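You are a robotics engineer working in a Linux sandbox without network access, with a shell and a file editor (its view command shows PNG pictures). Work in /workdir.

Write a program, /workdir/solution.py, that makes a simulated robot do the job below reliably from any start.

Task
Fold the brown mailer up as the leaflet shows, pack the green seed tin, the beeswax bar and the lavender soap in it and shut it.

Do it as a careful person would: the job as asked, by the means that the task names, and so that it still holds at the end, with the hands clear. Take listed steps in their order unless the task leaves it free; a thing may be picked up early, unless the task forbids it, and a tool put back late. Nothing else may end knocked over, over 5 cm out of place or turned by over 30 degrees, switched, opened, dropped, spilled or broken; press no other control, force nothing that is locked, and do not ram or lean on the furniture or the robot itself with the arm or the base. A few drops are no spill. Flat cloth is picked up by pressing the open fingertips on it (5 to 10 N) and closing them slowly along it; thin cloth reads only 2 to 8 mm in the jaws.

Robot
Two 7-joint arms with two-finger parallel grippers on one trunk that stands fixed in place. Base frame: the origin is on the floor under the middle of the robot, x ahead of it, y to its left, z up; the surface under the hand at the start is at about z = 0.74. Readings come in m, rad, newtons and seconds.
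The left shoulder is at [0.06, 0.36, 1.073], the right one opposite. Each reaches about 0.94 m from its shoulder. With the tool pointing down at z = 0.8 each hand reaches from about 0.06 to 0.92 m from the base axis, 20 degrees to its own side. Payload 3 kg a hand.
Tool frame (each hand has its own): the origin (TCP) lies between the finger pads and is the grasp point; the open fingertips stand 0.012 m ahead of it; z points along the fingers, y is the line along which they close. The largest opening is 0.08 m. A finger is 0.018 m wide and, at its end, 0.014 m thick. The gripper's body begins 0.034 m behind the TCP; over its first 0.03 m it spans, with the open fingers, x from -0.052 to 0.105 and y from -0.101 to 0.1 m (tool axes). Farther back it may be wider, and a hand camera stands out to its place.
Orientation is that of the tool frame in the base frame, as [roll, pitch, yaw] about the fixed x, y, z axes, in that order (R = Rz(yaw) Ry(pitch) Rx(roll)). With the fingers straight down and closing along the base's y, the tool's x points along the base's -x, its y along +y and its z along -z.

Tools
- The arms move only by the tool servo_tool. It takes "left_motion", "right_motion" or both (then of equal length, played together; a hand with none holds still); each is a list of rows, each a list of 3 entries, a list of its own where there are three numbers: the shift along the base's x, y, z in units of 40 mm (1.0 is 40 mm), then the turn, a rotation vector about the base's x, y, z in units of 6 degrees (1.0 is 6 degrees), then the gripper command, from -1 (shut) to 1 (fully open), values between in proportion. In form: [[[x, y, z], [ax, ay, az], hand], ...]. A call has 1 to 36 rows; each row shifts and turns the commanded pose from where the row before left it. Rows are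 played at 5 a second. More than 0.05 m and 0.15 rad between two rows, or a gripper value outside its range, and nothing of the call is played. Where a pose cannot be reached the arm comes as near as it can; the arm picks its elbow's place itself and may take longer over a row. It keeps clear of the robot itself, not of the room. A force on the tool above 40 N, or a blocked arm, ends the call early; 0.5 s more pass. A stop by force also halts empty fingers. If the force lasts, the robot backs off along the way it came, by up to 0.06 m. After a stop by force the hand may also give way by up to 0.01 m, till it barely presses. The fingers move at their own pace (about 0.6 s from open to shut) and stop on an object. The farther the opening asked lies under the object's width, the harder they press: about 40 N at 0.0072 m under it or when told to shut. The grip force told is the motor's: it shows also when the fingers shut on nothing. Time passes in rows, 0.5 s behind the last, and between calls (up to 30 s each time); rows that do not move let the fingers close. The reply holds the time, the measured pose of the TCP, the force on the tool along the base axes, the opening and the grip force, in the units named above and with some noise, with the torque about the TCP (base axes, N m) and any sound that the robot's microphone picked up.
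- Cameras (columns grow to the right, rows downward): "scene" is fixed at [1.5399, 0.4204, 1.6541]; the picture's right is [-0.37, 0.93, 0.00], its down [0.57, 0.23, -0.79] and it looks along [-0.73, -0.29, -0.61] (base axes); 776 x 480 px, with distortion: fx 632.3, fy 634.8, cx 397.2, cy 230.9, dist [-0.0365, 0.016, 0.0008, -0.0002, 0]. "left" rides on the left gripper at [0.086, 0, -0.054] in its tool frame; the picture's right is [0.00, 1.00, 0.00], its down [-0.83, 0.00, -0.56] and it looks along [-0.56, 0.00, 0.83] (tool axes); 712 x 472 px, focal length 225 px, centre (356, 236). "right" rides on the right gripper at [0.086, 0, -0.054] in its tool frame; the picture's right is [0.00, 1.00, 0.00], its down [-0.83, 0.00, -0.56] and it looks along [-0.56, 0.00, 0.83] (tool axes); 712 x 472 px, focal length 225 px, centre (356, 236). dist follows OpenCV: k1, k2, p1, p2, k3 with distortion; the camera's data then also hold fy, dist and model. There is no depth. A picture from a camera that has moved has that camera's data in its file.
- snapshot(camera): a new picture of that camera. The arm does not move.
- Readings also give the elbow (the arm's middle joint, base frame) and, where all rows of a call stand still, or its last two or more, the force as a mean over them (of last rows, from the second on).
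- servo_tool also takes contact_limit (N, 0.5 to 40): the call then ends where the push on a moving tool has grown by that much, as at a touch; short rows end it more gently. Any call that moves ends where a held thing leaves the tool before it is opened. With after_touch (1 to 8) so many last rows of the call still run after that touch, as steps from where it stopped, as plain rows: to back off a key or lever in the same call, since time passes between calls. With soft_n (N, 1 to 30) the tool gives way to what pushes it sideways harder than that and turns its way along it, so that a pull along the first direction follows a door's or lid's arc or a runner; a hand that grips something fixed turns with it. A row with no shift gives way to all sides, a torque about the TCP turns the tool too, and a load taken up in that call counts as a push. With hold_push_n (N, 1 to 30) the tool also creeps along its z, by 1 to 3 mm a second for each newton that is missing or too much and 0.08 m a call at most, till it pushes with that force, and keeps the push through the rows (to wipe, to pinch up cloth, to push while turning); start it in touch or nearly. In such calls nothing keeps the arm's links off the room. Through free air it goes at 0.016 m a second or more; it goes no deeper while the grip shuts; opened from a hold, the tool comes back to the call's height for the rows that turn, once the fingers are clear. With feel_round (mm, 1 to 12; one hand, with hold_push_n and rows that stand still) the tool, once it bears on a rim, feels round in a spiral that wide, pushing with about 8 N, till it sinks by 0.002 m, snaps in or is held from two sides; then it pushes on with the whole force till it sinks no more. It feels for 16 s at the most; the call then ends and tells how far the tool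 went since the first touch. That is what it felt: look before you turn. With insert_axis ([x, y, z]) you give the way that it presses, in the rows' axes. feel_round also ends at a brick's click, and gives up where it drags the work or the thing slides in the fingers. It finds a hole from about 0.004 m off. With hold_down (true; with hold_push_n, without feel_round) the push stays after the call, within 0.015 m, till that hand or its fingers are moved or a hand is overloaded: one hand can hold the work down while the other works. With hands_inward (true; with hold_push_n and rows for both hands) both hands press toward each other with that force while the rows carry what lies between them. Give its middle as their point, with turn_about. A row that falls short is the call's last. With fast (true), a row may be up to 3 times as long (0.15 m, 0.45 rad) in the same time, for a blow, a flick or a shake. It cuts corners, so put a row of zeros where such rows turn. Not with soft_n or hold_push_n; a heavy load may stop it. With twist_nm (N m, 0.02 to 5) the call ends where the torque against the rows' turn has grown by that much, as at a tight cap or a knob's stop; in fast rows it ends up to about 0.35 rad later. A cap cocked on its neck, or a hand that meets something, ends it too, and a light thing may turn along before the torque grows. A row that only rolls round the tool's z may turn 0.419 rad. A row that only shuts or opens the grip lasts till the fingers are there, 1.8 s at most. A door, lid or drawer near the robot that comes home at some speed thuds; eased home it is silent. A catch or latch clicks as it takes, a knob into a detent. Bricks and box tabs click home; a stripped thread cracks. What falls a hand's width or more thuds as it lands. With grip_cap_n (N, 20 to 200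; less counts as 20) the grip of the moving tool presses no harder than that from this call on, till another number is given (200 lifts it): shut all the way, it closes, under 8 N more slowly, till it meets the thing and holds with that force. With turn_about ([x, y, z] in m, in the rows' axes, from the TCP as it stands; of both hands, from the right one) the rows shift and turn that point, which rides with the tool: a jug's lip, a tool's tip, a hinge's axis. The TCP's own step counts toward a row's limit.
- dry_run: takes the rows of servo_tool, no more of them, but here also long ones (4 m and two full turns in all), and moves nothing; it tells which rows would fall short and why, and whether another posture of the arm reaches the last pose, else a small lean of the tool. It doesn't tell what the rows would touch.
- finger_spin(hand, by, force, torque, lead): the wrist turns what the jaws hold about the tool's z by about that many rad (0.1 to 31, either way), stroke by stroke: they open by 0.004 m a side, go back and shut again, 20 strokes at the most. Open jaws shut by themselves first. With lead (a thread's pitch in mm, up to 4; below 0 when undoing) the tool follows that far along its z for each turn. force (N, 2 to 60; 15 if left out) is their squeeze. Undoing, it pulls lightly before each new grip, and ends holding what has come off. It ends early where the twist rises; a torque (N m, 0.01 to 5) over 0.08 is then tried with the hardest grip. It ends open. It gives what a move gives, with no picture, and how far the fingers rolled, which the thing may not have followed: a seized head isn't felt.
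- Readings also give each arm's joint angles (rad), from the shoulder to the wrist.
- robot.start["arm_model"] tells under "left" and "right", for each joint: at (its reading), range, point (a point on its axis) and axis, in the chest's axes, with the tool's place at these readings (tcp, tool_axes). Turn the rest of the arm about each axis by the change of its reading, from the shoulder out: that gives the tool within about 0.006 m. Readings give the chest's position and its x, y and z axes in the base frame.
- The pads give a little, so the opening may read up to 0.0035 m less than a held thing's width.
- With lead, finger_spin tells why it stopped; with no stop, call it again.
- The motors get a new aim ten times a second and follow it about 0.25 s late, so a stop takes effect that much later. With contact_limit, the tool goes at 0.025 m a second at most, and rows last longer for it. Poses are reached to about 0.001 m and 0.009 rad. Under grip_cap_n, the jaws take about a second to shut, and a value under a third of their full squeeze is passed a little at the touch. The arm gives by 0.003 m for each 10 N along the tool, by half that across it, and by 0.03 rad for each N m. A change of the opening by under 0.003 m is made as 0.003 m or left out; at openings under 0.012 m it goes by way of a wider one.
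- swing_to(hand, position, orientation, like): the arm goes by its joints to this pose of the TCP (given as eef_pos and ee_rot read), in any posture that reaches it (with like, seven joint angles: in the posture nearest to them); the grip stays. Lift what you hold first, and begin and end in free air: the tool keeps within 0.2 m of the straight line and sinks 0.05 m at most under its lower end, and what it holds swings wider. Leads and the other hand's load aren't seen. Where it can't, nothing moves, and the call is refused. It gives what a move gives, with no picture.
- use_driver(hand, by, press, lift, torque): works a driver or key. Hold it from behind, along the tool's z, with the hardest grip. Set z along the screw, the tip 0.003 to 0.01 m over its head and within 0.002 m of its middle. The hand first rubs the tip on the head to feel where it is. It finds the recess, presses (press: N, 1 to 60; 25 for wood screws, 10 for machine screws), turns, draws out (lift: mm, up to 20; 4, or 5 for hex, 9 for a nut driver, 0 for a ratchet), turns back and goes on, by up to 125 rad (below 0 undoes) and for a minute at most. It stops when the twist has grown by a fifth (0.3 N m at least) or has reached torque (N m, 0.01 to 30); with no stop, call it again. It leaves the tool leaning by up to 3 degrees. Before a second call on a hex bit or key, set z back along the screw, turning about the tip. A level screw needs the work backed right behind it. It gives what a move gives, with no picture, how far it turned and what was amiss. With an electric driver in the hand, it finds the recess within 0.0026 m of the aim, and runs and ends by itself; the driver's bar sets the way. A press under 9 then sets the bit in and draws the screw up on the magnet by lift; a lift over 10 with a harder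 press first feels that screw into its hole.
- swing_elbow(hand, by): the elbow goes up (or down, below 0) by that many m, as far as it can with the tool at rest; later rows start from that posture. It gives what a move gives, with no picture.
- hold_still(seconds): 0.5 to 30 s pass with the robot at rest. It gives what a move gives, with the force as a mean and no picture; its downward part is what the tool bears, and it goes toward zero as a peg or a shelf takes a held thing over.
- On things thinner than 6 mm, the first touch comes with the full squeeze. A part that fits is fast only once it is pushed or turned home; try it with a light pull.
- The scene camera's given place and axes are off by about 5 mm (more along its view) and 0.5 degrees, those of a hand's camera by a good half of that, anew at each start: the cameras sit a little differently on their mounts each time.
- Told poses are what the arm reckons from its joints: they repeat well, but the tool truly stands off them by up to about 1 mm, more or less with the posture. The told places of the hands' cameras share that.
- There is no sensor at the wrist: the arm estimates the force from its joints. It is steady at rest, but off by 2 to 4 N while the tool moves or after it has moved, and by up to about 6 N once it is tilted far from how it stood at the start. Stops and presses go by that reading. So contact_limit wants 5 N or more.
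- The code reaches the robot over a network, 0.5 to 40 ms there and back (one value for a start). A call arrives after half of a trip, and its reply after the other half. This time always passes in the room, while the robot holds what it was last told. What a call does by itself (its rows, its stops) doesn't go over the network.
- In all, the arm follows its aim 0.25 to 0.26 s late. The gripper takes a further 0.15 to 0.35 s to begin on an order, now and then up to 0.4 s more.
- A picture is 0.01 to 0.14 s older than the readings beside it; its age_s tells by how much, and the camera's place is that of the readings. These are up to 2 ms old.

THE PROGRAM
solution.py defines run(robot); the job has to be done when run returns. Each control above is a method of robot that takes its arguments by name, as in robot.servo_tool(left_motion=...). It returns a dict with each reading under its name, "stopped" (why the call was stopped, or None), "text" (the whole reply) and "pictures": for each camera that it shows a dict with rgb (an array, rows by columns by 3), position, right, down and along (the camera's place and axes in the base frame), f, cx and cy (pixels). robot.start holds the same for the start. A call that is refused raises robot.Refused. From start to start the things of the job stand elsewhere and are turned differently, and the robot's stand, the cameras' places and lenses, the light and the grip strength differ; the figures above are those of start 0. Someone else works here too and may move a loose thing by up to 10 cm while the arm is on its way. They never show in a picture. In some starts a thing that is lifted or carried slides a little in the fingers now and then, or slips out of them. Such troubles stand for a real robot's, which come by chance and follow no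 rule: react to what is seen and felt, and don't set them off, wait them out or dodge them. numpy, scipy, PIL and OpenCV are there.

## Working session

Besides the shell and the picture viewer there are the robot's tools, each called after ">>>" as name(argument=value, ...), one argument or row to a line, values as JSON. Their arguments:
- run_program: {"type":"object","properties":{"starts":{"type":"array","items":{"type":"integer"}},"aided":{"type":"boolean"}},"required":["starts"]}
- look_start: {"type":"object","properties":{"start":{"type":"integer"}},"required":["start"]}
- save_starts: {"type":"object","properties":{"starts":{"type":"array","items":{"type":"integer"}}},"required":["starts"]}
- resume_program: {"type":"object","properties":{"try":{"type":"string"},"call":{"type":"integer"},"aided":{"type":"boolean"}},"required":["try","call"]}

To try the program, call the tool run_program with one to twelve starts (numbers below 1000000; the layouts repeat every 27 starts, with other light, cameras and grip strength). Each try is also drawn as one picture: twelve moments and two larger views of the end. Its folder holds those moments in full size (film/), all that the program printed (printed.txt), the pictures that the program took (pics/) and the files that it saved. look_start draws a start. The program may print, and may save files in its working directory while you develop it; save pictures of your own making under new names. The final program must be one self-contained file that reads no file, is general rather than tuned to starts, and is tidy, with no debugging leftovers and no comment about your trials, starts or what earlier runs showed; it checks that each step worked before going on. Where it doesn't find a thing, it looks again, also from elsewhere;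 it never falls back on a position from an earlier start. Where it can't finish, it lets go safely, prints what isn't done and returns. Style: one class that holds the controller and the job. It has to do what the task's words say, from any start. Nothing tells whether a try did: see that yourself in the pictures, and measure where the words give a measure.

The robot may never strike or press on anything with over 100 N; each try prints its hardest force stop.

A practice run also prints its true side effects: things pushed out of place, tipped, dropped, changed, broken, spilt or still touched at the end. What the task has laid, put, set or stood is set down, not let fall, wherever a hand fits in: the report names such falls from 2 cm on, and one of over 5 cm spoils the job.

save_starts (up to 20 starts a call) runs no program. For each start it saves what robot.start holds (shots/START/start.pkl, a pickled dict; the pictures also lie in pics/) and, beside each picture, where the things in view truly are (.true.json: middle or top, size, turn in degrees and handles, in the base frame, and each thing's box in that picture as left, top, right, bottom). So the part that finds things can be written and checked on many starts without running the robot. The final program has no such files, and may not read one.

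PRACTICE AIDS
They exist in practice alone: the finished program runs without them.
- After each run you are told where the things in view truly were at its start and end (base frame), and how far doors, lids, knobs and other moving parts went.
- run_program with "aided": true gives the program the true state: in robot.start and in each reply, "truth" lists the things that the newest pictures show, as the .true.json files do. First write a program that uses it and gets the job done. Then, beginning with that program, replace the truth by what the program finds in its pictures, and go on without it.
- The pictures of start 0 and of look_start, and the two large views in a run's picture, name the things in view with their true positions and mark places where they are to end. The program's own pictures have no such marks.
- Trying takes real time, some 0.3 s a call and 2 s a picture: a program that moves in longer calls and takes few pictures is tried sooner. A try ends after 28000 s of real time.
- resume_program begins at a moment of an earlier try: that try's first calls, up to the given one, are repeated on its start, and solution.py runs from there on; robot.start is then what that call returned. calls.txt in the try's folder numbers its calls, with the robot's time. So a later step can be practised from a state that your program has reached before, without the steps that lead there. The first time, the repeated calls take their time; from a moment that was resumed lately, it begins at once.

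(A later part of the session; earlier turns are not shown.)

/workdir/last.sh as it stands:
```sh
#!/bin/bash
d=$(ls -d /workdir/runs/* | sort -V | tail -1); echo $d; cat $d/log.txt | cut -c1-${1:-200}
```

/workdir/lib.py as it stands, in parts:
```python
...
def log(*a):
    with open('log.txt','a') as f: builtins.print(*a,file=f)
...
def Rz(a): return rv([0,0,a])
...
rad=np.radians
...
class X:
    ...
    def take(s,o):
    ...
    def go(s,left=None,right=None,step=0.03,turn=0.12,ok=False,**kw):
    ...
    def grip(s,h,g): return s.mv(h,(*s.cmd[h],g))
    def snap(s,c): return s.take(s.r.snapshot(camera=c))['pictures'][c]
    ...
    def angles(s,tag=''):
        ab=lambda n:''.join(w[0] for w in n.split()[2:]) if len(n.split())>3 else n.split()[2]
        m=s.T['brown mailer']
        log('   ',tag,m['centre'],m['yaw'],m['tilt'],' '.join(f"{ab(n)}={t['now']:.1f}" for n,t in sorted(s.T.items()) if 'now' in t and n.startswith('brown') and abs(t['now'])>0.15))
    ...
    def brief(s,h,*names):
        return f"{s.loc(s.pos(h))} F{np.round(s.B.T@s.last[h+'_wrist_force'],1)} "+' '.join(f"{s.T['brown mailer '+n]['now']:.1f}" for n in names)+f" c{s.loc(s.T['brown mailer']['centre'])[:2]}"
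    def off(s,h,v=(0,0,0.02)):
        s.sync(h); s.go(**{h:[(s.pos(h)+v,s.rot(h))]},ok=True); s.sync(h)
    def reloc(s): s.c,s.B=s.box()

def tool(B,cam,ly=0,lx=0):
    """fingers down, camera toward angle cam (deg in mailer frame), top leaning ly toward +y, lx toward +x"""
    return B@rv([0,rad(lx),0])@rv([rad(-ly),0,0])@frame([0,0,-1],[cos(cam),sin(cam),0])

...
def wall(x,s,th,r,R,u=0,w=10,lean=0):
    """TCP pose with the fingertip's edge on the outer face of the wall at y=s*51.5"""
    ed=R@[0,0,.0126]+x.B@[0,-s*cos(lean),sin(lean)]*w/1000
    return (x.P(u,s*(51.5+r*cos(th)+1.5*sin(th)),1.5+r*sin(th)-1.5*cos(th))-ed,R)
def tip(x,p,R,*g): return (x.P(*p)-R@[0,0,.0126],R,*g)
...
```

>>> resume_program(
  try="035_start14",
  call=60,
  aided=true,
)

```text
start 14: the program ran to its end; ended at 177 s after 27 calls; force stops 0; side effects: swap box is still touched; picture: runs/036_start14/film.png
truly, at the start (base frame, m): brown mailer middle [0.621, -0.043, 0.742], turned 172.0 degrees; green seed tin middle [0.871, 0.072, 0.748], turned 52.0 degrees; brown mailer inside top [0.621, -0.047, 0.743], turned 172.0 degrees; beeswax bar middle [0.893, -0.077, 0.748], turned 81.0 degrees; lavender soap middle [0.347, -0.061, 0.749], turned -107.0 degrees; mailer leaflet middle [0.632, -0.403, 0.873], turned 174.0 degrees; brown mailer front wall middle [0.633, 0.037, 0.742], turned to 0.0 degrees (shut 90.0, open 0.0); brown mailer right front ear middle [0.522, 0.052, 0.742], turned to -0.0 degrees (shut 90.0, open 0.0); brown mailer tuck flap middle [0.587, -0.275, 0.742], turned to -0.0 degrees (shut 90.0, open 0.0); brown mailer right lid wing middle [0.496, -0.186, 0.742], turned to 0.0 degrees (shut 90.0, open 0.0); brown mailer left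 front ear middle [0.744, 0.019, 0.742], turned to -0.0 degrees (shut 90.0, open 0.0); brown mailer lid middle [0.598, -0.201, 0.742], turned to 0.0 degrees (shut 90.0, open 0.0); brown mailer right back ear middle [0.499, -0.105, 0.741], turned to 0.0 degrees (shut 90.0, open 0.0); brown mailer back wall middle [0.61, -0.123, 0.741], turned to 0.0 degrees (shut 90.0, open 0.0); brown mailer left lid wing middle [0.7, -0.216, 0.742], turned to 0.0 degrees (shut 90.0, open 0.0); brown mailer right outer wall middle [0.5, -0.025, 0.742], turned to -0.0 degrees (shut 90.0, open 0.0)
truly, at the end (base frame, m): brown mailer middle [0.585, -0.008, 0.741], turned 0.0 degrees; green seed tin middle [0.879, 0.083, 0.748], turned 35.0 degrees; brown mailer inside top [0.585, -0.004, 0.743], turned 0.0 degrees; beeswax bar middle [0.893, -0.077, 0.748], turned 81.0 degrees; lavender soap middle [0.346, -0.061, 0.749], turned -107.0 degrees; brown mailer front wall middle [0.585, -0.073, 0.767], turned to 61.8 degrees (shut 90.0, open 0.0); brown mailer back wall middle [0.585, 0.049, 0.77], turned to 78.7 degrees (shut 90.0, open 0.0); brown mailer left front ear middle [0.473, -0.076, 0.764], turned to -10.9 degrees (shut 90.0, open 0.0); brown mailer left outer wall middle [0.463, -0.008, 0.743], turned to 2.7 degrees (shut 90.0, open 0.0); brown mailer left back ear middle [0.473, 0.049, 0.768], turned to -1.2 degrees (shut 90.0, open 0.0); brown mailer right front ear middle [0.697, -0.076, 0.764], turned to -10.6 degrees (shut 90.0, open 0.0); brown mailer right outer wall middle [0.708, -0.008, 0.742], turned to 0.0 degrees (shut 90.0, open 0.0); brown mailer lid middle [0.585, 0.081, 0.841], turned to -20.8 degrees (shut 90.0, open 0.0); brown mailer left wall top middle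 [0.43, -0.008, 0.745], turned to 6.6 degrees (shut 90.0, open 0.0); brown mailer right back ear middle [0.698, 0.049, 0.768], turned to -1.0 degrees (shut 90.0, open 0.0); brown mailer left lid wing middle [0.482, 0.081, 0.841], turned to 0.4 degrees (shut 90.0, open 0.0)
truly, parts that move: brown mailer front wall turns from 90 (shut) to 0 (open) degrees: 0 at the start, 0 to 86.4 on the way, 61.8 at the end; brown mailer right front ear turns from 90 (shut) to 0 (open) degrees: -0 at the start, -10.9 to -0 on the way, -10.6 at the end; brown mailer tuck flap turns from 90 (shut) to 0 (open) degrees: -0 at the start, -0 to 0.3 on the way, 0.3 at the end; brown mailer right lid wing turns from 90 (shut) to 0 (open) degrees: 0 at the start, 0 to 0.6 on the way, 0.6 at the end; brown mailer left front ear turns from 90 (shut) to 0 (open) degrees: -0 at the start, -10.9 to -0 on the way, -10.9 at the end; brown mailer lid turns from 90 (shut) to 0 (open) degrees: 0 at the start, -43.3 to 2.9 on the way, -20.8 at the end; brown mailer right back ear turns from 90 (shut) to 0 (open) degrees: 0 at the start, -6.2 to 0.3 on the way, -1 at the end; brown mailer back wall turns from 90 (shut) to 0 (open) degrees: 0 at the start, 0 to 137.8 on the way, 78.7 at the end
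```

```bash
cd /workdir; ./last.sh 260
```

```text
/workdir/runs/036_start14
    down [0.583, -0.01, 0.742] 0.0 0 bw=45.8 fw=85.7 lbe=0.5 lfe=-10.9 liw=1.4 llw=0.4 low=0.4 lwt=1.3 lid=0.6 rbe=0.3 rfe=-10.9 rlw=0.6 row=0.4 tf=0.3
    free [0.583, -0.008, 0.75] 0.0 10 bw=45.0 fw=62.0 lbe=0.5 lfe=-10.9 liw=1.4 llw=0.4 low=0.4 lwt=1.3 lid=0.3 rbe=0.3 rfe=-10.9 rlw=0.6 row=0.6 tf=0.3
9 hold r [-11.  -22.7  14.7] cmd [-10.  -22.   23.6] F [-3.3 -1.6  8. ] gap 0.0 t 138.8
10  r [-11.2 -25.8  16.7] cmd [-11.2 -25.8  16.7] F [-4.6 -3.3 18.3] gap 0.0 t 141.5
    held [0.585, -0.007, 0.741] 0.0 0 bw=44.4 fw=61.8 lbe=0.7 lfe=-10.9 liw=1.4 llw=0.4 low=3.1 lwt=6.2 lid=0.2 rbe=0.3 rfe=-10.6 rlw=0.6 row=0.8 tf=0.3
25 75 [  0.1 135.1  37.1] F[0.  2.6 0.6] 55.0 0.2 0.3 61.8 c[0. 0.] 0
40 55 [  0.  109.8  41. ] F[1.3 1.8 1.6] 65.7 1.1 0.3 61.8 c[0. 0.] 0
55 47 [-0.2 94.5 44. ] F[1.5 2.7 1.5] 72.8 1.7 0.3 61.8 c[0. 0.] 0
70 47 [ 0.4 83.4 50.2] F[-0.5  2.9  0.7] 78.5 2.5 0.3 61.8 c[0. 0.] 0
80 47 [-0.1 76.1 52.1] F[1.2 3.1 1.3] 81.8 2.9 0.3 61.8 c[0. 0.] 0
90 47 [ 0.4 68.8 54. ] F[ 0.3  4.6 -0.6] 89.3 1.2 0.3 61.8 c[0. 0.] 0
105 47 [ 0.2 56.5 52. ] F[0.6 6.6 2.1] 103.8 1.2 0.3 61.8 c[0. 0.] 0
120 47 [ 0.7 44.9 48.9] F[0.3 6.6 3.1] 117.6 0.6 0.3 61.8 c[0. 0.] 0
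130 47 [ 0.7 40.1 46.2] F[ 0.9 10.5  9.7] 123.9 -10.5 0.3 61.8 c[0. 0.] 0
138 47 [ 1.1 36.4 44. ] F[-3.7 12.  14.9] 127.7 -19.2 0.3 61.8 c[ 0. -1.] 0
144 47 [ 1.  32.9 41.3] F[-4.4 11.4 16. ] 132.5 -31.3 0.3 61.8 c[ 0. -1.] 0
150 47 [ 1.  30.1 38.6] F[-4.9 11.9 18.8] 137.1 -41.7 0.3 61.8 c[ 0. -1.] 0
    held [0.585, -0.008, 0.741] 0.0 0 bw=137.8 fw=61.8 lbe=-6.2 lfe=-10.9 liw=1.4 llw=0.4 low=4.3 lwt=6.2 lid=-43.3 rbe=-6.2 rfe=-10.6 rlw=0.6 tf=0.3
    released [0.585, -0.008, 0.741] 0.0 0 bw=78.7 fw=61.8 lbe=-1.2 lfe=-10.9 liw=1.4 llw=0.4 low=2.7 lwt=6.6 lid=-20.8 rbe=-1.0 rfe=-10.6 rlw=0.6 tf=0.3
```

```bash
cd /workdir
cat > solution.py <<'E'
import sys,os
sys.path.insert(0,'/workdir')
from lib import *
@guarded
def run(robot):
    x=X(robot); P=x.P; x.snap('scene'); x.reloc(); B=x.B
    x.g['left']=x.g['right']=-1
    p,R=x.cmd['right']; p=p+[.03,0,0]
    x.go(right=[(p,R)],step=.008)
    x.grip('right',.2); x.go(right=[(p+[0,0,.07],R)]); x.snap('scene'); x.angles('free'); x.reloc(); B=x.B
    N=('back wall','lid','front wall','left front ear','left back ear')
    v=lambda s,th,r:wall(x,s,th,r,tool(B,90*s,42*s),0,8,42)
    x.go(right=[(*v(-1,45,140),-1),v(-1,22,80)],left=[v(1,6,280)])
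    x.go(left=[v(1,10,150),v(1,15,110)],step=.015); x.angles()
    for th,r in((25,75),(40,55),(55,47),(70,47),(80,47),(90,47),(105,47),(120,47),(130,47),(138,47),(144,47),(150,47)):
        x.go(left=[v(1,th,r)],right=[v(-1,th,r)],step=.006); log(th,r,x.brief('left',*N),x.T['brown mailer']['tilt'],x.brief('right'))
    x.take(robot.hold_still(seconds=12)); x.snap('scene'); x.angles('held')
    back=[(t,47) for t in(130,110,90,70)]+[(40,60),(20,120)]
    x.go(left=[v(1,*a) for a in back],right=[v(-1,*a) for a in back],step=.01); x.go(left=[v(1,12,220)]); x.angles('released')
    x.snap('scene')
E
sed -n 62,66p runs/036_start14/calls.txt
```

```text
62 127.1 s servo_tool
63 130.2 s servo_tool
64 131.4 s servo_tool
65 132.5 s servo_tool
66 132.5 s snapshot
```

>>> resume_program(
  try="036_start14",
  call=63,
  aided=true,
)

```text
start 14: the program ran to its end; ended at 174 s after 24 calls; force stops 0; side effects: swap leaflet is still touched; picture: runs/037_start14/film.png
truly, at the start (base frame, m): brown mailer middle [0.621, -0.043, 0.742], turned 172.0 degrees; green seed tin middle [0.871, 0.072, 0.748], turned 52.0 degrees; brown mailer inside top [0.621, -0.047, 0.743], turned 172.0 degrees; beeswax bar middle [0.893, -0.077, 0.748], turned 81.0 degrees; lavender soap middle [0.347, -0.061, 0.749], turned -107.0 degrees; mailer leaflet middle [0.632, -0.403, 0.873], turned 174.0 degrees; brown mailer front wall middle [0.633, 0.037, 0.742], turned to 0.0 degrees (shut 90.0, open 0.0); brown mailer right front ear middle [0.522, 0.052, 0.742], turned to -0.0 degrees (shut 90.0, open 0.0); brown mailer tuck flap middle [0.587, -0.275, 0.742], turned to -0.0 degrees (shut 90.0, open 0.0); brown mailer right lid wing middle [0.496, -0.186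, 0.742], turned to 0.0 degrees (shut 90.0, open 0.0); brown mailer left front ear middle [0.744, 0.019, 0.742], turned to -0.0 degrees (shut 90.0, open 0.0); brown mailer lid middle [0.598, -0.201, 0.742], turned to 0.0 degrees (shut 90.0, open 0.0); brown mailer right back ear middle [0.499, -0.105, 0.741], turned to 0.0 degrees (shut 90.0, open 0.0); brown mailer back wall middle [0.61, -0.123, 0.741], turned to 0.0 degrees (shut 90.0, open 0.0); brown mailer left lid wing middle [0.7, -0.216, 0.742], turned to 0.0 degrees (shut 90.0, open 0.0); brown mailer right outer wall middle [0.5, -0.025, 0.742], turned to -0.0 degrees (shut 90.0, open 0.0)
truly, at the end (base frame, m): brown mailer middle [0.607, -0.022, 0.741], turned 0.0 degrees; green seed tin middle [0.879, 0.083, 0.748], turned 35.0 degrees; brown mailer inside top [0.607, -0.018, 0.743], turned 0.0 degrees; beeswax bar middle [0.893, -0.077, 0.748], turned 81.0 degrees; lavender soap middle [0.347, -0.061, 0.749], turned -107.0 degrees; brown mailer front wall middle [0.607, -0.072, 0.77], turned to 92.3 degrees (shut 90.0, open 0.0); brown mailer right front ear middle [0.717, -0.083, 0.769], turned to -27.6 degrees (shut 90.0, open 0.0); brown mailer left front ear middle [0.498, -0.083, 0.769], turned to -27.6 degrees (shut 90.0, open 0.0); brown mailer right outer wall middle [0.73, -0.022, 0.742], turned to 0.0 degrees (shut 90.0, open 0.0); mailer leaflet middle [0.632, -0.406, 0.873], turned 174.0 degrees; brown mailer left outer wall middle [0.485, -0.022, 0.742], turned to 0.0 degrees (shut 90.0, open 0.0); brown mailer lid middle [0.608, 0.064, 0.843], turned to -10.2 degrees (shut 90.0, open 0.0); brown mailer tuck flap middle [0.608, 0.094, 0.912], turned to 0.3 degrees (shut 90.0, open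 0.0); brown mailer back wall middle [0.608, 0.037, 0.77], turned to 76.1 degrees (shut 90.0, open 0.0); brown mailer right wall top middle [0.762, -0.022, 0.742], turned to -0.0 degrees (shut 90.0, open 0.0); brown mailer left wall top middle [0.453, -0.022, 0.742], turned to 0.4 degrees (shut 90.0, open 0.0)
truly, parts that move: brown mailer front wall turns from 90 (shut) to 0 (open) degrees: 0 at the start, 0 to 155.2 on the way, 92.3 at the end; brown mailer right front ear turns from 90 (shut) to 0 (open) degrees: -0 at the start, -53.8 to -0 on the way, -27.6 at the end; brown mailer tuck flap turns from 90 (shut) to 0 (open) degrees: -0 at the start, -0 to 0.3 on the way, 0.3 at the end; brown mailer right lid wing turns from 90 (shut) to 0 (open) degrees: 0 at the start, 0 to 0.6 on the way, 0.6 at the end; brown mailer left front ear turns from 90 (shut) to 0 (open) degrees: -0 at the start, -53.8 to -0 on the way, -27.6 at the end; brown mailer lid turns from 90 (shut) to 0 (open) degrees: 0 at the start, -24.1 to 2.8 on the way, -10.2 at the end; brown mailer right back ear turns from 90 (shut) to 0 (open) degrees: 0 at the start, 0 to 0.3 on the way, -0 at the end; brown mailer back wall turns from 90 (shut) to 0 (open) degrees: 0 at the start, 0 to 133.9 on the way, 76.1 at the end
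```

```bash
cd /workdir; ./last.sh 260
```

```text
/workdir/runs/037_start14
    free [0.613, -0.01, 0.741] 0.0 0 bw=45.8 fw=61.9 lfe=-10.9 llw=0.4 rbe=0.3 rfe=-10.9 rlw=0.6 row=0.4 tf=0.3
     [0.613, -0.01, 0.741] 0.0 0 bw=45.8 fw=61.9 lbe=0.6 lfe=-10.9 liw=0.7 llw=0.4 low=0.2 lwt=0.5 lid=0.6 rbe=0.3 rfe=-10.9 rlw=0.6 row=0.4 tf=0.3
25 75 [ -0.2 135.4  35.5] F[ 0.   3.4 -0.1] 47.5 0.6 61.8 -10.8 0.6 c[ -2. -20.] 0 [   0.2 -134.7   33.6] F[ 0.7 -0.5 -0.2]  c[ -2. -20.]
40 55 [  0.4 110.   40.1] F[-0.8  4.9  2.5] 56.8 0.6 61.9 -10.7 0.6 c[ -1. -22.] 0 [   0.1 -109.3   37.6] F[-1.1 -1.2 -0.7]  c[ -1. -22.]
55 47 [ 0.  94.7 43.4] F[0.4 4.7 1.3] 68.2 1.3 67.8 -10.7 0.6 c[ -1. -10.] 0 [  0.3 -94.4  41.2] F[-0.8 -2.4 -0.3]  c[ -1. -10.]
70 47 [ 0.9 83.8 48.6] F[0.  4.2 1.4] 76.6 2.2 74.3 -10.7 0.6 c[-1. -2.] 1 [  0.  -83.7  46.6] F[-0.6 -1.6 -0.6]  c[-1. -2.]
80 47 [ 0.4 76.5 51.6] F[-1.   3.7  0.4] 81.5 2.8 79.3 -10.7 0.6 c[-1.  2.] 1 [  0.4 -76.3  49.5] F[ 0.2 -0.1 -1.8]  c[-1.  2.]
90 47 [ 0.4 68.1 52.2] F[0.6 6.6 2.1] 81.5 1.4 98.6 -10.7 0.6 c[-1. -5.] 3 [  0.3 -68.3  50.6] F[-0.9 -1.6 -1.9]  c[-1. -5.]
105 47 [ 0.3 56.3 51. ] F[0.8 5.8 0.5] 88.5 1.2 120.9 -10.7 0.6 c[ -5. -14.] 1 [  0.8 -56.2  49. ] F[-1.4 -2.2 -2.4]  c[ -5. -14.]
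120 47 [ 0.4 44.9 46.9] F[1.3 6.1 2.5] 104.4 1.1 132.0 -10.7 0.6 c[ -5. -12.] 0 [  0.7 -44.6  45. ] F[-0.6 -3.7 -1.9]  c[ -5. -12.]
130 47 [ 0.2 38.2 43.4] F[0.3 7.  4.2] 115.2 1.1 138.8 -10.7 0.6 c[ -5. -12.] 0 [  1.  -38.4  41.8] F[-1.3 -4.1  2.5]  c[ -5. -12.]
138 47 [ 0.7 34.1 40.7] F[0.1 6.7 7.4] 123.0 -3.5 143.1 -14.1 0.6 c[ -5. -10.] 0 [  1.2 -34.8  39.5] F[-1.7 -9.2  6.8]  c[ -5. -10.]
144 47 [ 0.8 31.3 38.6] F[ 0.2  9.8 13.8] 127.7 -12.0 145.4 -18.5 0.5 c[ -5. -10.] 0 [  1.3 -33.8  38.5] F[ -3.9 -13.1  13.2]  c[ -5. -10.]
150 47 [ 0.7 28.7 36.4] F[-1.   8.3 15.1] 132.0 -20.1 147.7 -23.5 0.2 c[ -5. -10.] 0 [  1.5 -32.8  36.9] F[ -7.6 -15.2  20.8]  c[ -5. -10.]
    held [0.609, -0.02, 0.741] 0.0 0 bw=133.9 fw=155.2 lfe=-53.8 liw=0.7 llw=0.4 low=0.2 lwt=0.5 lid=-24.1 rfe=-53.8 rlw=0.6 tf=0.3
    released [0.607, -0.022, 0.741] 0.0 0 bw=76.1 fw=92.3 lfe=-27.6 liw=0.7 llw=0.4 lwt=0.4 lid=-10.2 rfe=-27.6 rlw=0.6 tf=0.3
```

```bash
cd /workdir
cat > solution.py <<'E'
import sys,os
sys.path.insert(0,'/workdir')
from lib import *
@guarded
def run(robot):
    x=X(robot); P=x.P; x.snap('scene'); x.reloc(); B=x.B
    x.g['left']=x.g['right']=-1
    N=('back wall','lid','front wall','left front ear','left back ear')
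    v=lambda s,th,r:wall(x,s,th,r,tool(B,90*s,42*s),0,8,42)
    x.cmd['left']=v(1,150,47)
    x.off('right',(0,-.008,.02)); x.angles('off')
    H=tool(B,-90,-22)
    x.go(right=[tip(x,(-10,-55,70),H),tip(x,(0,-100,75),H),v(-1,40,80),v(-1,40,60)],step=.012); x.angles('out')
    for th in(70,90,110,125,135,141,146):
        x.go(right=[v(-1,th,47)],step=.006); log(th,x.brief('left',*N),x.brief('right'))
    x.take(robot.hold_still(seconds=12)); x.snap('scene'); x.angles('held')
    back=[(t,47) for t in(130,110,90,70)]+[(40,60)]
    x.go(left=[v(1,*a) for a in back],right=[v(-1,*a) for a in back],step=.01); x.angles('released')
    x.go(left=[v(1,12,220),v(1,40,300)],right=[v(-1,60,90)]); x.reloc(); B=x.B
    R=tool(B,0,-4)
    x.go(right=[(*tip(x,(0,-62,100),R),0),tip(x,(0,-54,36),R)],left=[([.5,.35,1.0],tool(B,90))]); x.grip('right',-1); x.angles('grip')
    p,R=x.cmd['right']; c=np.array([.60,.04,.74]); up=np.array([0,0,.03])
    W=[(c+Rz(rad(a))@(p-x.c)+up,Rz(rad(a))@R) for a in np.linspace(0,-90,4)]
    t,R2=W[-1]
    x.go(right=[(p+up,R)]+W+[(t-up,R2)],step=.015); x.grip('right',0); x.go(right=[(t+[0,0,.05],R2),(t+[0,-.2,.12],R2)]); x.snap('scene'); x.angles('free')
E
sed -n 83,88p runs/036_start14/calls.txt
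```

```text
83 157.5 s servo_tool
84 170.1 s hold_still
85 170.1 s snapshot
86 176.7 s servo_tool
87 176.7 s snapshot
```

>>> resume_program(
  try="036_start14",
  call=83,
  aided=true,
)

```text
start 14: the program ran to its end; ended at 202 s after 20 calls; force stops 0; side effects: none; picture: runs/038_start14/film.png
truly, at the start (base frame, m): brown mailer middle [0.621, -0.043, 0.742], turned 172.0 degrees; green seed tin middle [0.871, 0.072, 0.748], turned 52.0 degrees; brown mailer inside top [0.621, -0.047, 0.743], turned 172.0 degrees; beeswax bar middle [0.893, -0.077, 0.748], turned 81.0 degrees; lavender soap middle [0.347, -0.061, 0.749], turned -107.0 degrees; mailer leaflet middle [0.632, -0.403, 0.873], turned 174.0 degrees; brown mailer front wall middle [0.633, 0.037, 0.742], turned to 0.0 degrees (shut 90.0, open 0.0); brown mailer right front ear middle [0.522, 0.052, 0.742], turned to -0.0 degrees (shut 90.0, open 0.0); brown mailer tuck flap middle [0.587, -0.275, 0.742], turned to -0.0 degrees (shut 90.0, open 0.0); brown mailer right lid wing middle [0.496, -0.186, 0.742], turned to 0.0 degrees (shut 90.0, open 0.0); brown mailer left front ear middle [0.744, 0.019, 0.742], turned to -0.0 degrees (shut 90.0, open 0.0); brown mailer lid middle [0.598, -0.201, 0.742], turned to 0.0 degrees (shut 90.0, open 0.0); brown mailer right back ear middle [0.499, -0.105, 0.741], turned to 0.0 degrees (shut 90.0, open 0.0); brown mailer back wall middle [0.61, -0.123, 0.741], turned to 0.0 degrees (shut 90.0, open 0.0); brown mailer left lid wing middle [0.7, -0.216, 0.742], turned to 0.0 degrees (shut 90.0, open 0.0); brown mailer right outer wall middle [0.5, -0.025, 0.742], turned to -0.0 degrees (shut 90.0, open 0.0)
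truly, at the end (base frame, m): brown mailer middle [0.598, 0.042, 0.741], turned -90.0 degrees; green seed tin middle [0.879, 0.083, 0.748], turned 35.0 degrees; brown mailer inside top [0.602, 0.042, 0.743], turned -90.0 degrees; beeswax bar middle [0.893, -0.077, 0.748], turned 81.0 degrees; lavender soap middle [0.346, -0.061, 0.749], turned -107.0 degrees; brown mailer right front ear middle [0.539, -0.071, 0.768], turned to -11.1 degrees (shut 90.0, open 0.0); brown mailer right lid wing middle [0.691, -0.061, 0.841], turned to 0.6 degrees (shut 90.0, open 0.0); brown mailer right inner wall middle [0.599, -0.145, 0.743], turned to -0.0 degrees (shut 90.0, open 0.0); brown mailer right wall top middle [0.599, -0.113, 0.742], turned to 0.0 degrees (shut 90.0, open 0.0); brown mailer right outer wall middle [0.599, -0.081, 0.742], turned to 0.7 degrees (shut 90.0, open 0.0); brown mailer right back ear middle [0.658, -0.07, 0.768], turned to -0.9 degrees (shut 90.0, open 0.0); brown mailer front wall middle [0.542, 0.041, 0.77], turned to 80.7 degrees (shut 90.0, open 0.0); brown mailer lid middle [0.69, 0.042, 0.84], turned to -16.3 degrees (shut 90.0, open 0.0); mailer leaflet middle [0.632, -0.403, 0.873], turned 174.0 degrees; brown mailer tuck flap middle [0.729, 0.042, 0.905], turned to -0.3 degrees (shut 90.0, open 0.0); brown mailer back wall middle [0.657, 0.042, 0.77], turned to 75.2 degrees (shut 90.0, open 0.0)
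truly, parts that move: brown mailer front wall turns from 90 (shut) to 0 (open) degrees: 0 at the start, 0 to 143 on the way, 80.7 at the end; brown mailer right front ear turns from 90 (shut) to 0 (open) degrees: -0 at the start, -16.4 to -0 on the way, -11.1 at the end; brown mailer tuck flap turns from 90 (shut) to 0 (open) degrees: -0 at the start, -0.3 to 0.3 on the way, -0.3 at the end; brown mailer right lid wing turns from 90 (shut) to 0 (open) degrees: 0 at the start, 0 to 0.6 on the way, 0.6 at the end; brown mailer left front ear turns from 90 (shut) to 0 (open) degrees: -0 at the start, -16.4 to -0 on the way, -11.1 at the end; brown mailer lid turns from 90 (shut) to 0 (open) degrees: 0 at the start, -41.7 to 2.9 on the way, -16.3 at the end; brown mailer right back ear turns from 90 (shut) to 0 (open) degrees: 0 at the start, -12.8 to 0.3 on the way, -0.9 at the end; brown mailer back wall turns from 90 (shut) to 0 (open) degrees: 0 at the start, 0 to 142.3 on the way, 75.2 at the end
```

```bash
cd /workdir; ./last.sh 260; tail -1 $(ls -d runs/* | tail -1)/calls.txt
```

```text
/workdir/runs/038_start14
    off [0.585, -0.009, 0.741] 0.0 0 bw=138.3 fw=61.8 lbe=-5.6 lfe=-10.9 llw=0.4 low=4.1 lid=-37.4 rbe=-5.1 rfe=-10.6 rlw=0.6 tf=0.3
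    out [0.585, -0.009, 0.741] 0.0 0 bw=141.7 fw=61.8 lbe=-11.2 lfe=-10.9 llw=0.4 low=4.1 lid=-17.1 rbe=-11.2 rfe=-10.6 rlw=0.6 tf=-0.3
70 [ 1.4 28.3 36.5] F[-0.3  5.2 11.2] 142.1 -17.1 73.0 -10.9 -12.4 c[ 0. -1.] [  0.6 -83.5  50.2] F[-2.8  0.2 -3.1]  c[ 0. -1.]
90 [ 1.4 28.2 36.5] F[-0.4  5.1 11.1] 142.3 -17.1 92.1 -10.9 -12.8 c[ 0. -1.] [  0.5 -67.5  53.4] F[-0.6 -1.5 -4. ]  c[ 0. -1.]
110 [ 1.4 28.4 36.7] F[-0.6  5.5 11.6] 141.8 -23.0 110.3 -10.9 -12.6 c[ 0. -1.] [  0.4 -52.   51.1] F[-0.9 -3.5 -0.5]  c[ 0. -1.]
125 [ 1.5 28.5 36.8] F[-0.8  6.  12.1] 141.4 -26.8 123.8 -10.9 -11.8 c[ 0. -1.] [  0.5 -41.4  46.1] F[-1.6 -4.6  1. ]  c[ 0. -1.]
135 [ 1.5 28.7 37. ] F[-1.1  6.6 12.3] 141.0 -29.0 133.4 -10.9 -11.1 c[ 0. -1.] [  0.8 -34.8  40.9] F[-3.6 -5.6  0. ]  c[ 0. -1.]
141 [ 1.5 28.7 37. ] F[-1.1  6.9 12.7] 140.9 -30.0 138.2 -10.9 -10.7 c[ 0. -1.] [  0.6 -31.6  38.3] F[-2.6 -5.1  1.8]  c[ 0. -1.]
146 [ 1.5 28.8 37.2] F[-0.4  6.5 12.2] 140.5 -30.3 141.8 -12.4 -10.3 c[ 0. -1.] [  0.4 -30.4  36.7] F[-6.  -7.5  6.3]  c[ 0. -1.]
    held [0.586, -0.009, 0.741] 0.0 0 bw=140.5 fw=143.0 lbe=-9.9 lfe=-16.4 llw=0.4 low=4.1 lid=-30.3 rbe=-9.9 rfe=-16.4 rlw=0.6 tf=-0.3
    released [0.585, -0.008, 0.747] 0.0 6 bw=79.3 fw=84.2 lbe=-1.1 lfe=-11.1 llw=0.4 low=4.1 lid=-16.4 rbe=-0.9 rfe=-11.1 rlw=0.6 row=1.1 tf=-0.3
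    grip [0.584, -0.008, 0.747] 0.0 5 bw=78.2 fw=80.7 lbe=-1.0 lfe=-11.1 llw=0.4 low=2.6 lwt=2.4 lid=-16.4 rbe=-0.9 rfe=-11.1 rlw=0.6 row=0.9 tf=-0.3
    free [0.598, 0.042, 0.741] -90.0 0 bw=75.2 fw=80.7 lbe=-1.0 lfe=-11.1 llw=0.4 low=0.6 lwt=1.2 lid=-16.3 rbe=-0.9 rfe=-11.1 rlw=0.6 row=0.7 tf=-0.3
103 202.4 s snapshot
```

```bash
cd /workdir && ls && cat lib.py && cat solution.py
```

```text
__pycache__
arm.py
card.py
geo.py
last.sh
lib.py
ov.py
pics
rect.py
runs
shots
solution.py
start0
t.py
tab.py
import numpy as np, json, time, builtins
from scipy.spatial.transform import Rotation as Rot
from PIL import Image
import arm
np.set_printoptions(precision=4,suppress=True,linewidth=200)
def log(*a):
    with open('log.txt','a') as f: builtins.print(*a,file=f)
def rv(v): return Rot.from_rotvec(v).as_matrix()
def Rz(a): return rv([0,0,a])
def unit(v): v=np.asarray(v,float); return v/np.linalg.norm(v)
def frame(z,x):
    z=unit(z); x=unit(np.asarray(x,float)-z*np.dot(x,z)); return np.column_stack([x,np.cross(z,x),z])
rad=np.radians
sin=lambda d:np.sin(rad(d))
cos=lambda d:np.cos(rad(d))
class Abort(Exception): pass
def guarded(f):
    def run(robot):
        try: f(robot)
        except Abort: log('ABORT')
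    return run
class X:
    def __init__(s,robot):
        s.r=robot; s.bad=False; s.T={}; s.g={}; s.cmd={}; s.n=0; s.take(robot.start); s.n=0
        for h in('left','right'):
            s.g[h]=float(np.clip(s.last[h+'_finger_gap']/0.04-1,-1,1)) if s.last[h+'_grip_force']<3 else -1
            s.sync(h)
        s.c,s.B=s.box() if s.T else (None,None)
    def sync(s,h): s.cmd[h]=(s.pos(h),s.rot(h))
    def take(s,o):
        if 'left_eef_pos' in o: s.last=o; 
        s.n+=1
        if 'left_eef_pos' in o:
            with open('joints.txt','a') as f: f.write(json.dumps([o[h+k] for h in('left','right') for k in('_eef_pos','_ee_rot','_joint angles')])+'\n')
        for t in o.get('truth',[]) or []: s.T[t['name']]=t
        for l in o.get('text','').split('\n'):
            if 'sound' in l or 'microph' in l or 'heard' in l: log('  SOUND',s.n,l)
        return o
    def pos(s,h): return np.array(s.last[h+'_eef_pos'])
    def rot(s,h): return Rot.from_euler('xyz',s.last[h+'_ee_rot']).as_matrix()
    def rows(s,h,way,step,turn):
        p,R=s.cmd[h]; out=[]
        for w in way:
            q,Q=np.asarray(w[0],float),w[1]; g=w[2] if len(w)>2 else s.g[h]; s.g[h]=g
            v=Rot.from_matrix(Q@R.T).as_rotvec()
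            n=int(max(1,np.ceil(np.linalg.norm(q-p)/step),np.ceil(np.linalg.norm(v)/turn)))
            out+=[[((q-p)/n/0.04).tolist(),(np.degrees(v)/n/6).tolist(),g]]*n
            p,R=q,Q
        s.cmd[h]=(p,R)
        return out
    def go(s,left=None,right=None,step=0.03,turn=0.12,ok=False,**kw):
        c0=dict(s.cmd)
        M={h:s.rows(h,w,step,turn) for h,w in(('left',left),('right',right)) if w}
        s.check(c0,M)
        n=max(map(len,M.values()))
        for h in M: M[h]+=[[[0,0,0],[0,0,0],s.g[h]]]*(n-len(M[h]))
        for i in range(0,n,36):
            o=s.take(s.r.servo_tool(**{h+'_motion':M[h][i:i+36] for h in M},**kw))
            if o['stopped']:
                if 'as much as was asked' not in o['stopped']:
                    log('  stopped:',s.n,o['stopped'][:190].replace('(the readings are from after the stop)','')); s.angles()
                    if not ok: raise Abort()
                for h in M: s.sync(h)
                break
        for h in M:
            e=np.linalg.norm(s.pos(h)-s.cmd[h][0])
            if e>0.012 and not ok: s.bad=True
            if e>0.012: log('  short',s.n,h,(s.pos(h)-s.cmd[h][0])*1000, [l for l in o['text'].split('\n') if ':' not in l or 'reach' in l or 'short' in l or 'note' in l])
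        if s.bad: raise Abort()
        return o
    def check(s,c,M):
        r={h:np.array(s.last[h+'_joint angles']) for h in c}; n=max(map(len,M.values())); worst=(9,); acc=0
        for i in range(n):
            for h in M:
                if i<len(M[h]):
                    d,a=np.array(M[h][i][0])*.04,rad(np.array(M[h][i][1])*6); c[h]=(c[h][0]+d,rv(a)@c[h][1]); acc+=np.linalg.norm(d)+.2*np.linalg.norm(a)
            if acc>.04 or i==n-1:
                acc=0
                for h in M: r[h],e=arm.ik(h,*c[h],r[h],it=8)
                worst=min(worst,arm.clear(*[arm.cloud(h,r[h],(s.g[h]+1)*.04) for h in r])+(i,))
        if worst[0]<0.005: log('  CLEARANCE',s.n+1,round(worst[0]*1000),worst[1:])
        if worst[0]<-0.012: raise Abort()
    def mv(s,h,*way,**kw): return s.go(**{h:list(way)},**kw)
    def grip(s,h,g): return s.mv(h,(*s.cmd[h],g))
    def snap(s,c): return s.take(s.r.snapshot(camera=c))['pictures'][c]
    def box(s):
        m=s.T['brown mailer']; return np.array([*m['centre'][:2],0.74]),Rz(rad(m['yaw']))
    def P(s,a,b,z): return s.c+s.B@np.array([a,b,z])/1000
    def loc(s,p): return np.round(s.B.T@(np.asarray(p)-s.c)*1000,1)
    def angles(s,tag=''):
        ab=lambda n:''.join(w[0] for w in n.split()[2:]) if len(n.split())>3 else n.split()[2]
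        m=s.T['brown mailer']
        log('   ',tag,m['centre'],m['yaw'],m['tilt'],' '.join(f"{ab(n)}={t['now']:.1f}" for n,t in sorted(s.T.items()) if 'now' in t and n.startswith('brown') and abs(t['now'])>0.15))
    def st(s,h,tag=''):
        log(s.n,tag,h[0],s.loc(s.pos(h)),'cmd',s.loc(s.cmd[h][0]),'F',np.round(s.B.T@s.last[h+'_wrist_force'],1),'gap',s.last[h+'_finger_gap'],'t',s.last['clock'])
    def brief(s,h,*names):
        return f"{s.loc(s.pos(h))} F{np.round(s.B.T@s.last[h+'_wrist_force'],1)} "+' '.join(f"{s.T['brown mailer '+n]['now']:.1f}" for n in names)+f" c{s.loc(s.T['brown mailer']['centre'])[:2]}"
    def off(s,h,v=(0,0,0.02)):
        s.sync(h); s.go(**{h:[(s.pos(h)+v,s.rot(h))]},ok=True); s.sync(h)
    def reloc(s): s.c,s.B=s.box()

def tool(B,cam,ly=0,lx=0):
    """fingers down, camera toward angle cam (deg in mailer frame), top leaning ly toward +y, lx toward +x"""
    return B@rv([0,rad(lx),0])@rv([rad(-ly),0,0])@frame([0,0,-1],[cos(cam),sin(cam),0])

def ang(x,n): return x.T['brown mailer '+n]['now']
def wall(x,s,th,r,R,u=0,w=10,lean=0):
    """TCP pose with the fingertip's edge on the outer face of the wall at y=s*51.5"""
    ed=R@[0,0,.0126]+x.B@[0,-s*cos(lean),sin(lean)]*w/1000
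    return (x.P(u,s*(51.5+r*cos(th)+1.5*sin(th)),1.5+r*sin(th)-1.5*cos(th))-ed,R)
def tip(x,p,R,*g): return (x.P(*p)-R@[0,0,.0126],R,*g)
def hold(x,h,p,R,n=25,up=70):
    q=tip(x,(p[0],p[1],11),R)[0]
    x.go(**{h:[(q+[0,0,up/1000],R),(q,R)]},step=.015)
    x.go(**{h:[x.cmd[h]]*4},hold_push_n=8,hold_down=True)
    if n>8: x.go(**{h:[x.cmd[h]]*4},hold_push_n=n,hold_down=True)
    pass; x.st(h,'hold'); x.reloc()

def touch(x,h,goal,n=5):
    o=x.go(**{h:[goal]},step=.0015,contact_limit=n,ok=True); x.sync(h); return o['stopped'] is not None
import sys,os
sys.path.insert(0,'/workdir')
from lib import *
@guarded
def run(robot):
    x=X(robot); P=x.P; x.snap('scene'); x.reloc(); B=x.B
    x.g['left']=x.g['right']=-1
    N=('back wall','lid','front wall','left front ear','left back ear')
    v=lambda s,th,r:wall(x,s,th,r,tool(B,90*s,42*s),0,8,42)
    x.cmd['left']=v(1,150,47)
    x.off('right',(0,-.008,.02)); x.angles('off')
    H=tool(B,-90,-22)
    x.go(right=[tip(x,(-10,-55,70),H),tip(x,(0,-100,75),H),v(-1,40,80),v(-1,40,60)],step=.012); x.angles('out')
    for th in(70,90,110,125,135,141,146):
        x.go(right=[v(-1,th,47)],step=.006); log(th,x.brief('left',*N),x.brief('right'))
    x.take(robot.hold_still(seconds=12)); x.snap('scene'); x.angles('held')
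    back=[(t,47) for t in(130,110,90,70)]+[(40,60)]
    x.go(left=[v(1,*a) for a in back],right=[v(-1,*a) for a in back],step=.01); x.angles('released')
    x.go(left=[v(1,12,220),v(1,40,300)],right=[v(-1,60,90)]); x.reloc(); B=x.B
    R=tool(B,0,-4)
    x.go(right=[(*tip(x,(0,-62,100),R),0),tip(x,(0,-54,36),R)],left=[([.5,.35,1.0],tool(B,90))]); x.grip('right',-1); x.angles('grip')
    p,R=x.cmd['right']; c=np.array([.60,.04,.74]); up=np.array([0,0,.03])
    W=[(c+Rz(rad(a))@(p-x.c)+up,Rz(rad(a))@R) for a in np.linspace(0,-90,4)]
    t,R2=W[-1]
    x.go(right=[(p+up,R)]+W+[(t-up,R2)],step=.015); x.grip('right',0); x.go(right=[(t+[0,0,.05],R2),(t+[0,-.2,.12],R2)]); x.snap('scene'); x.angles('free')
```

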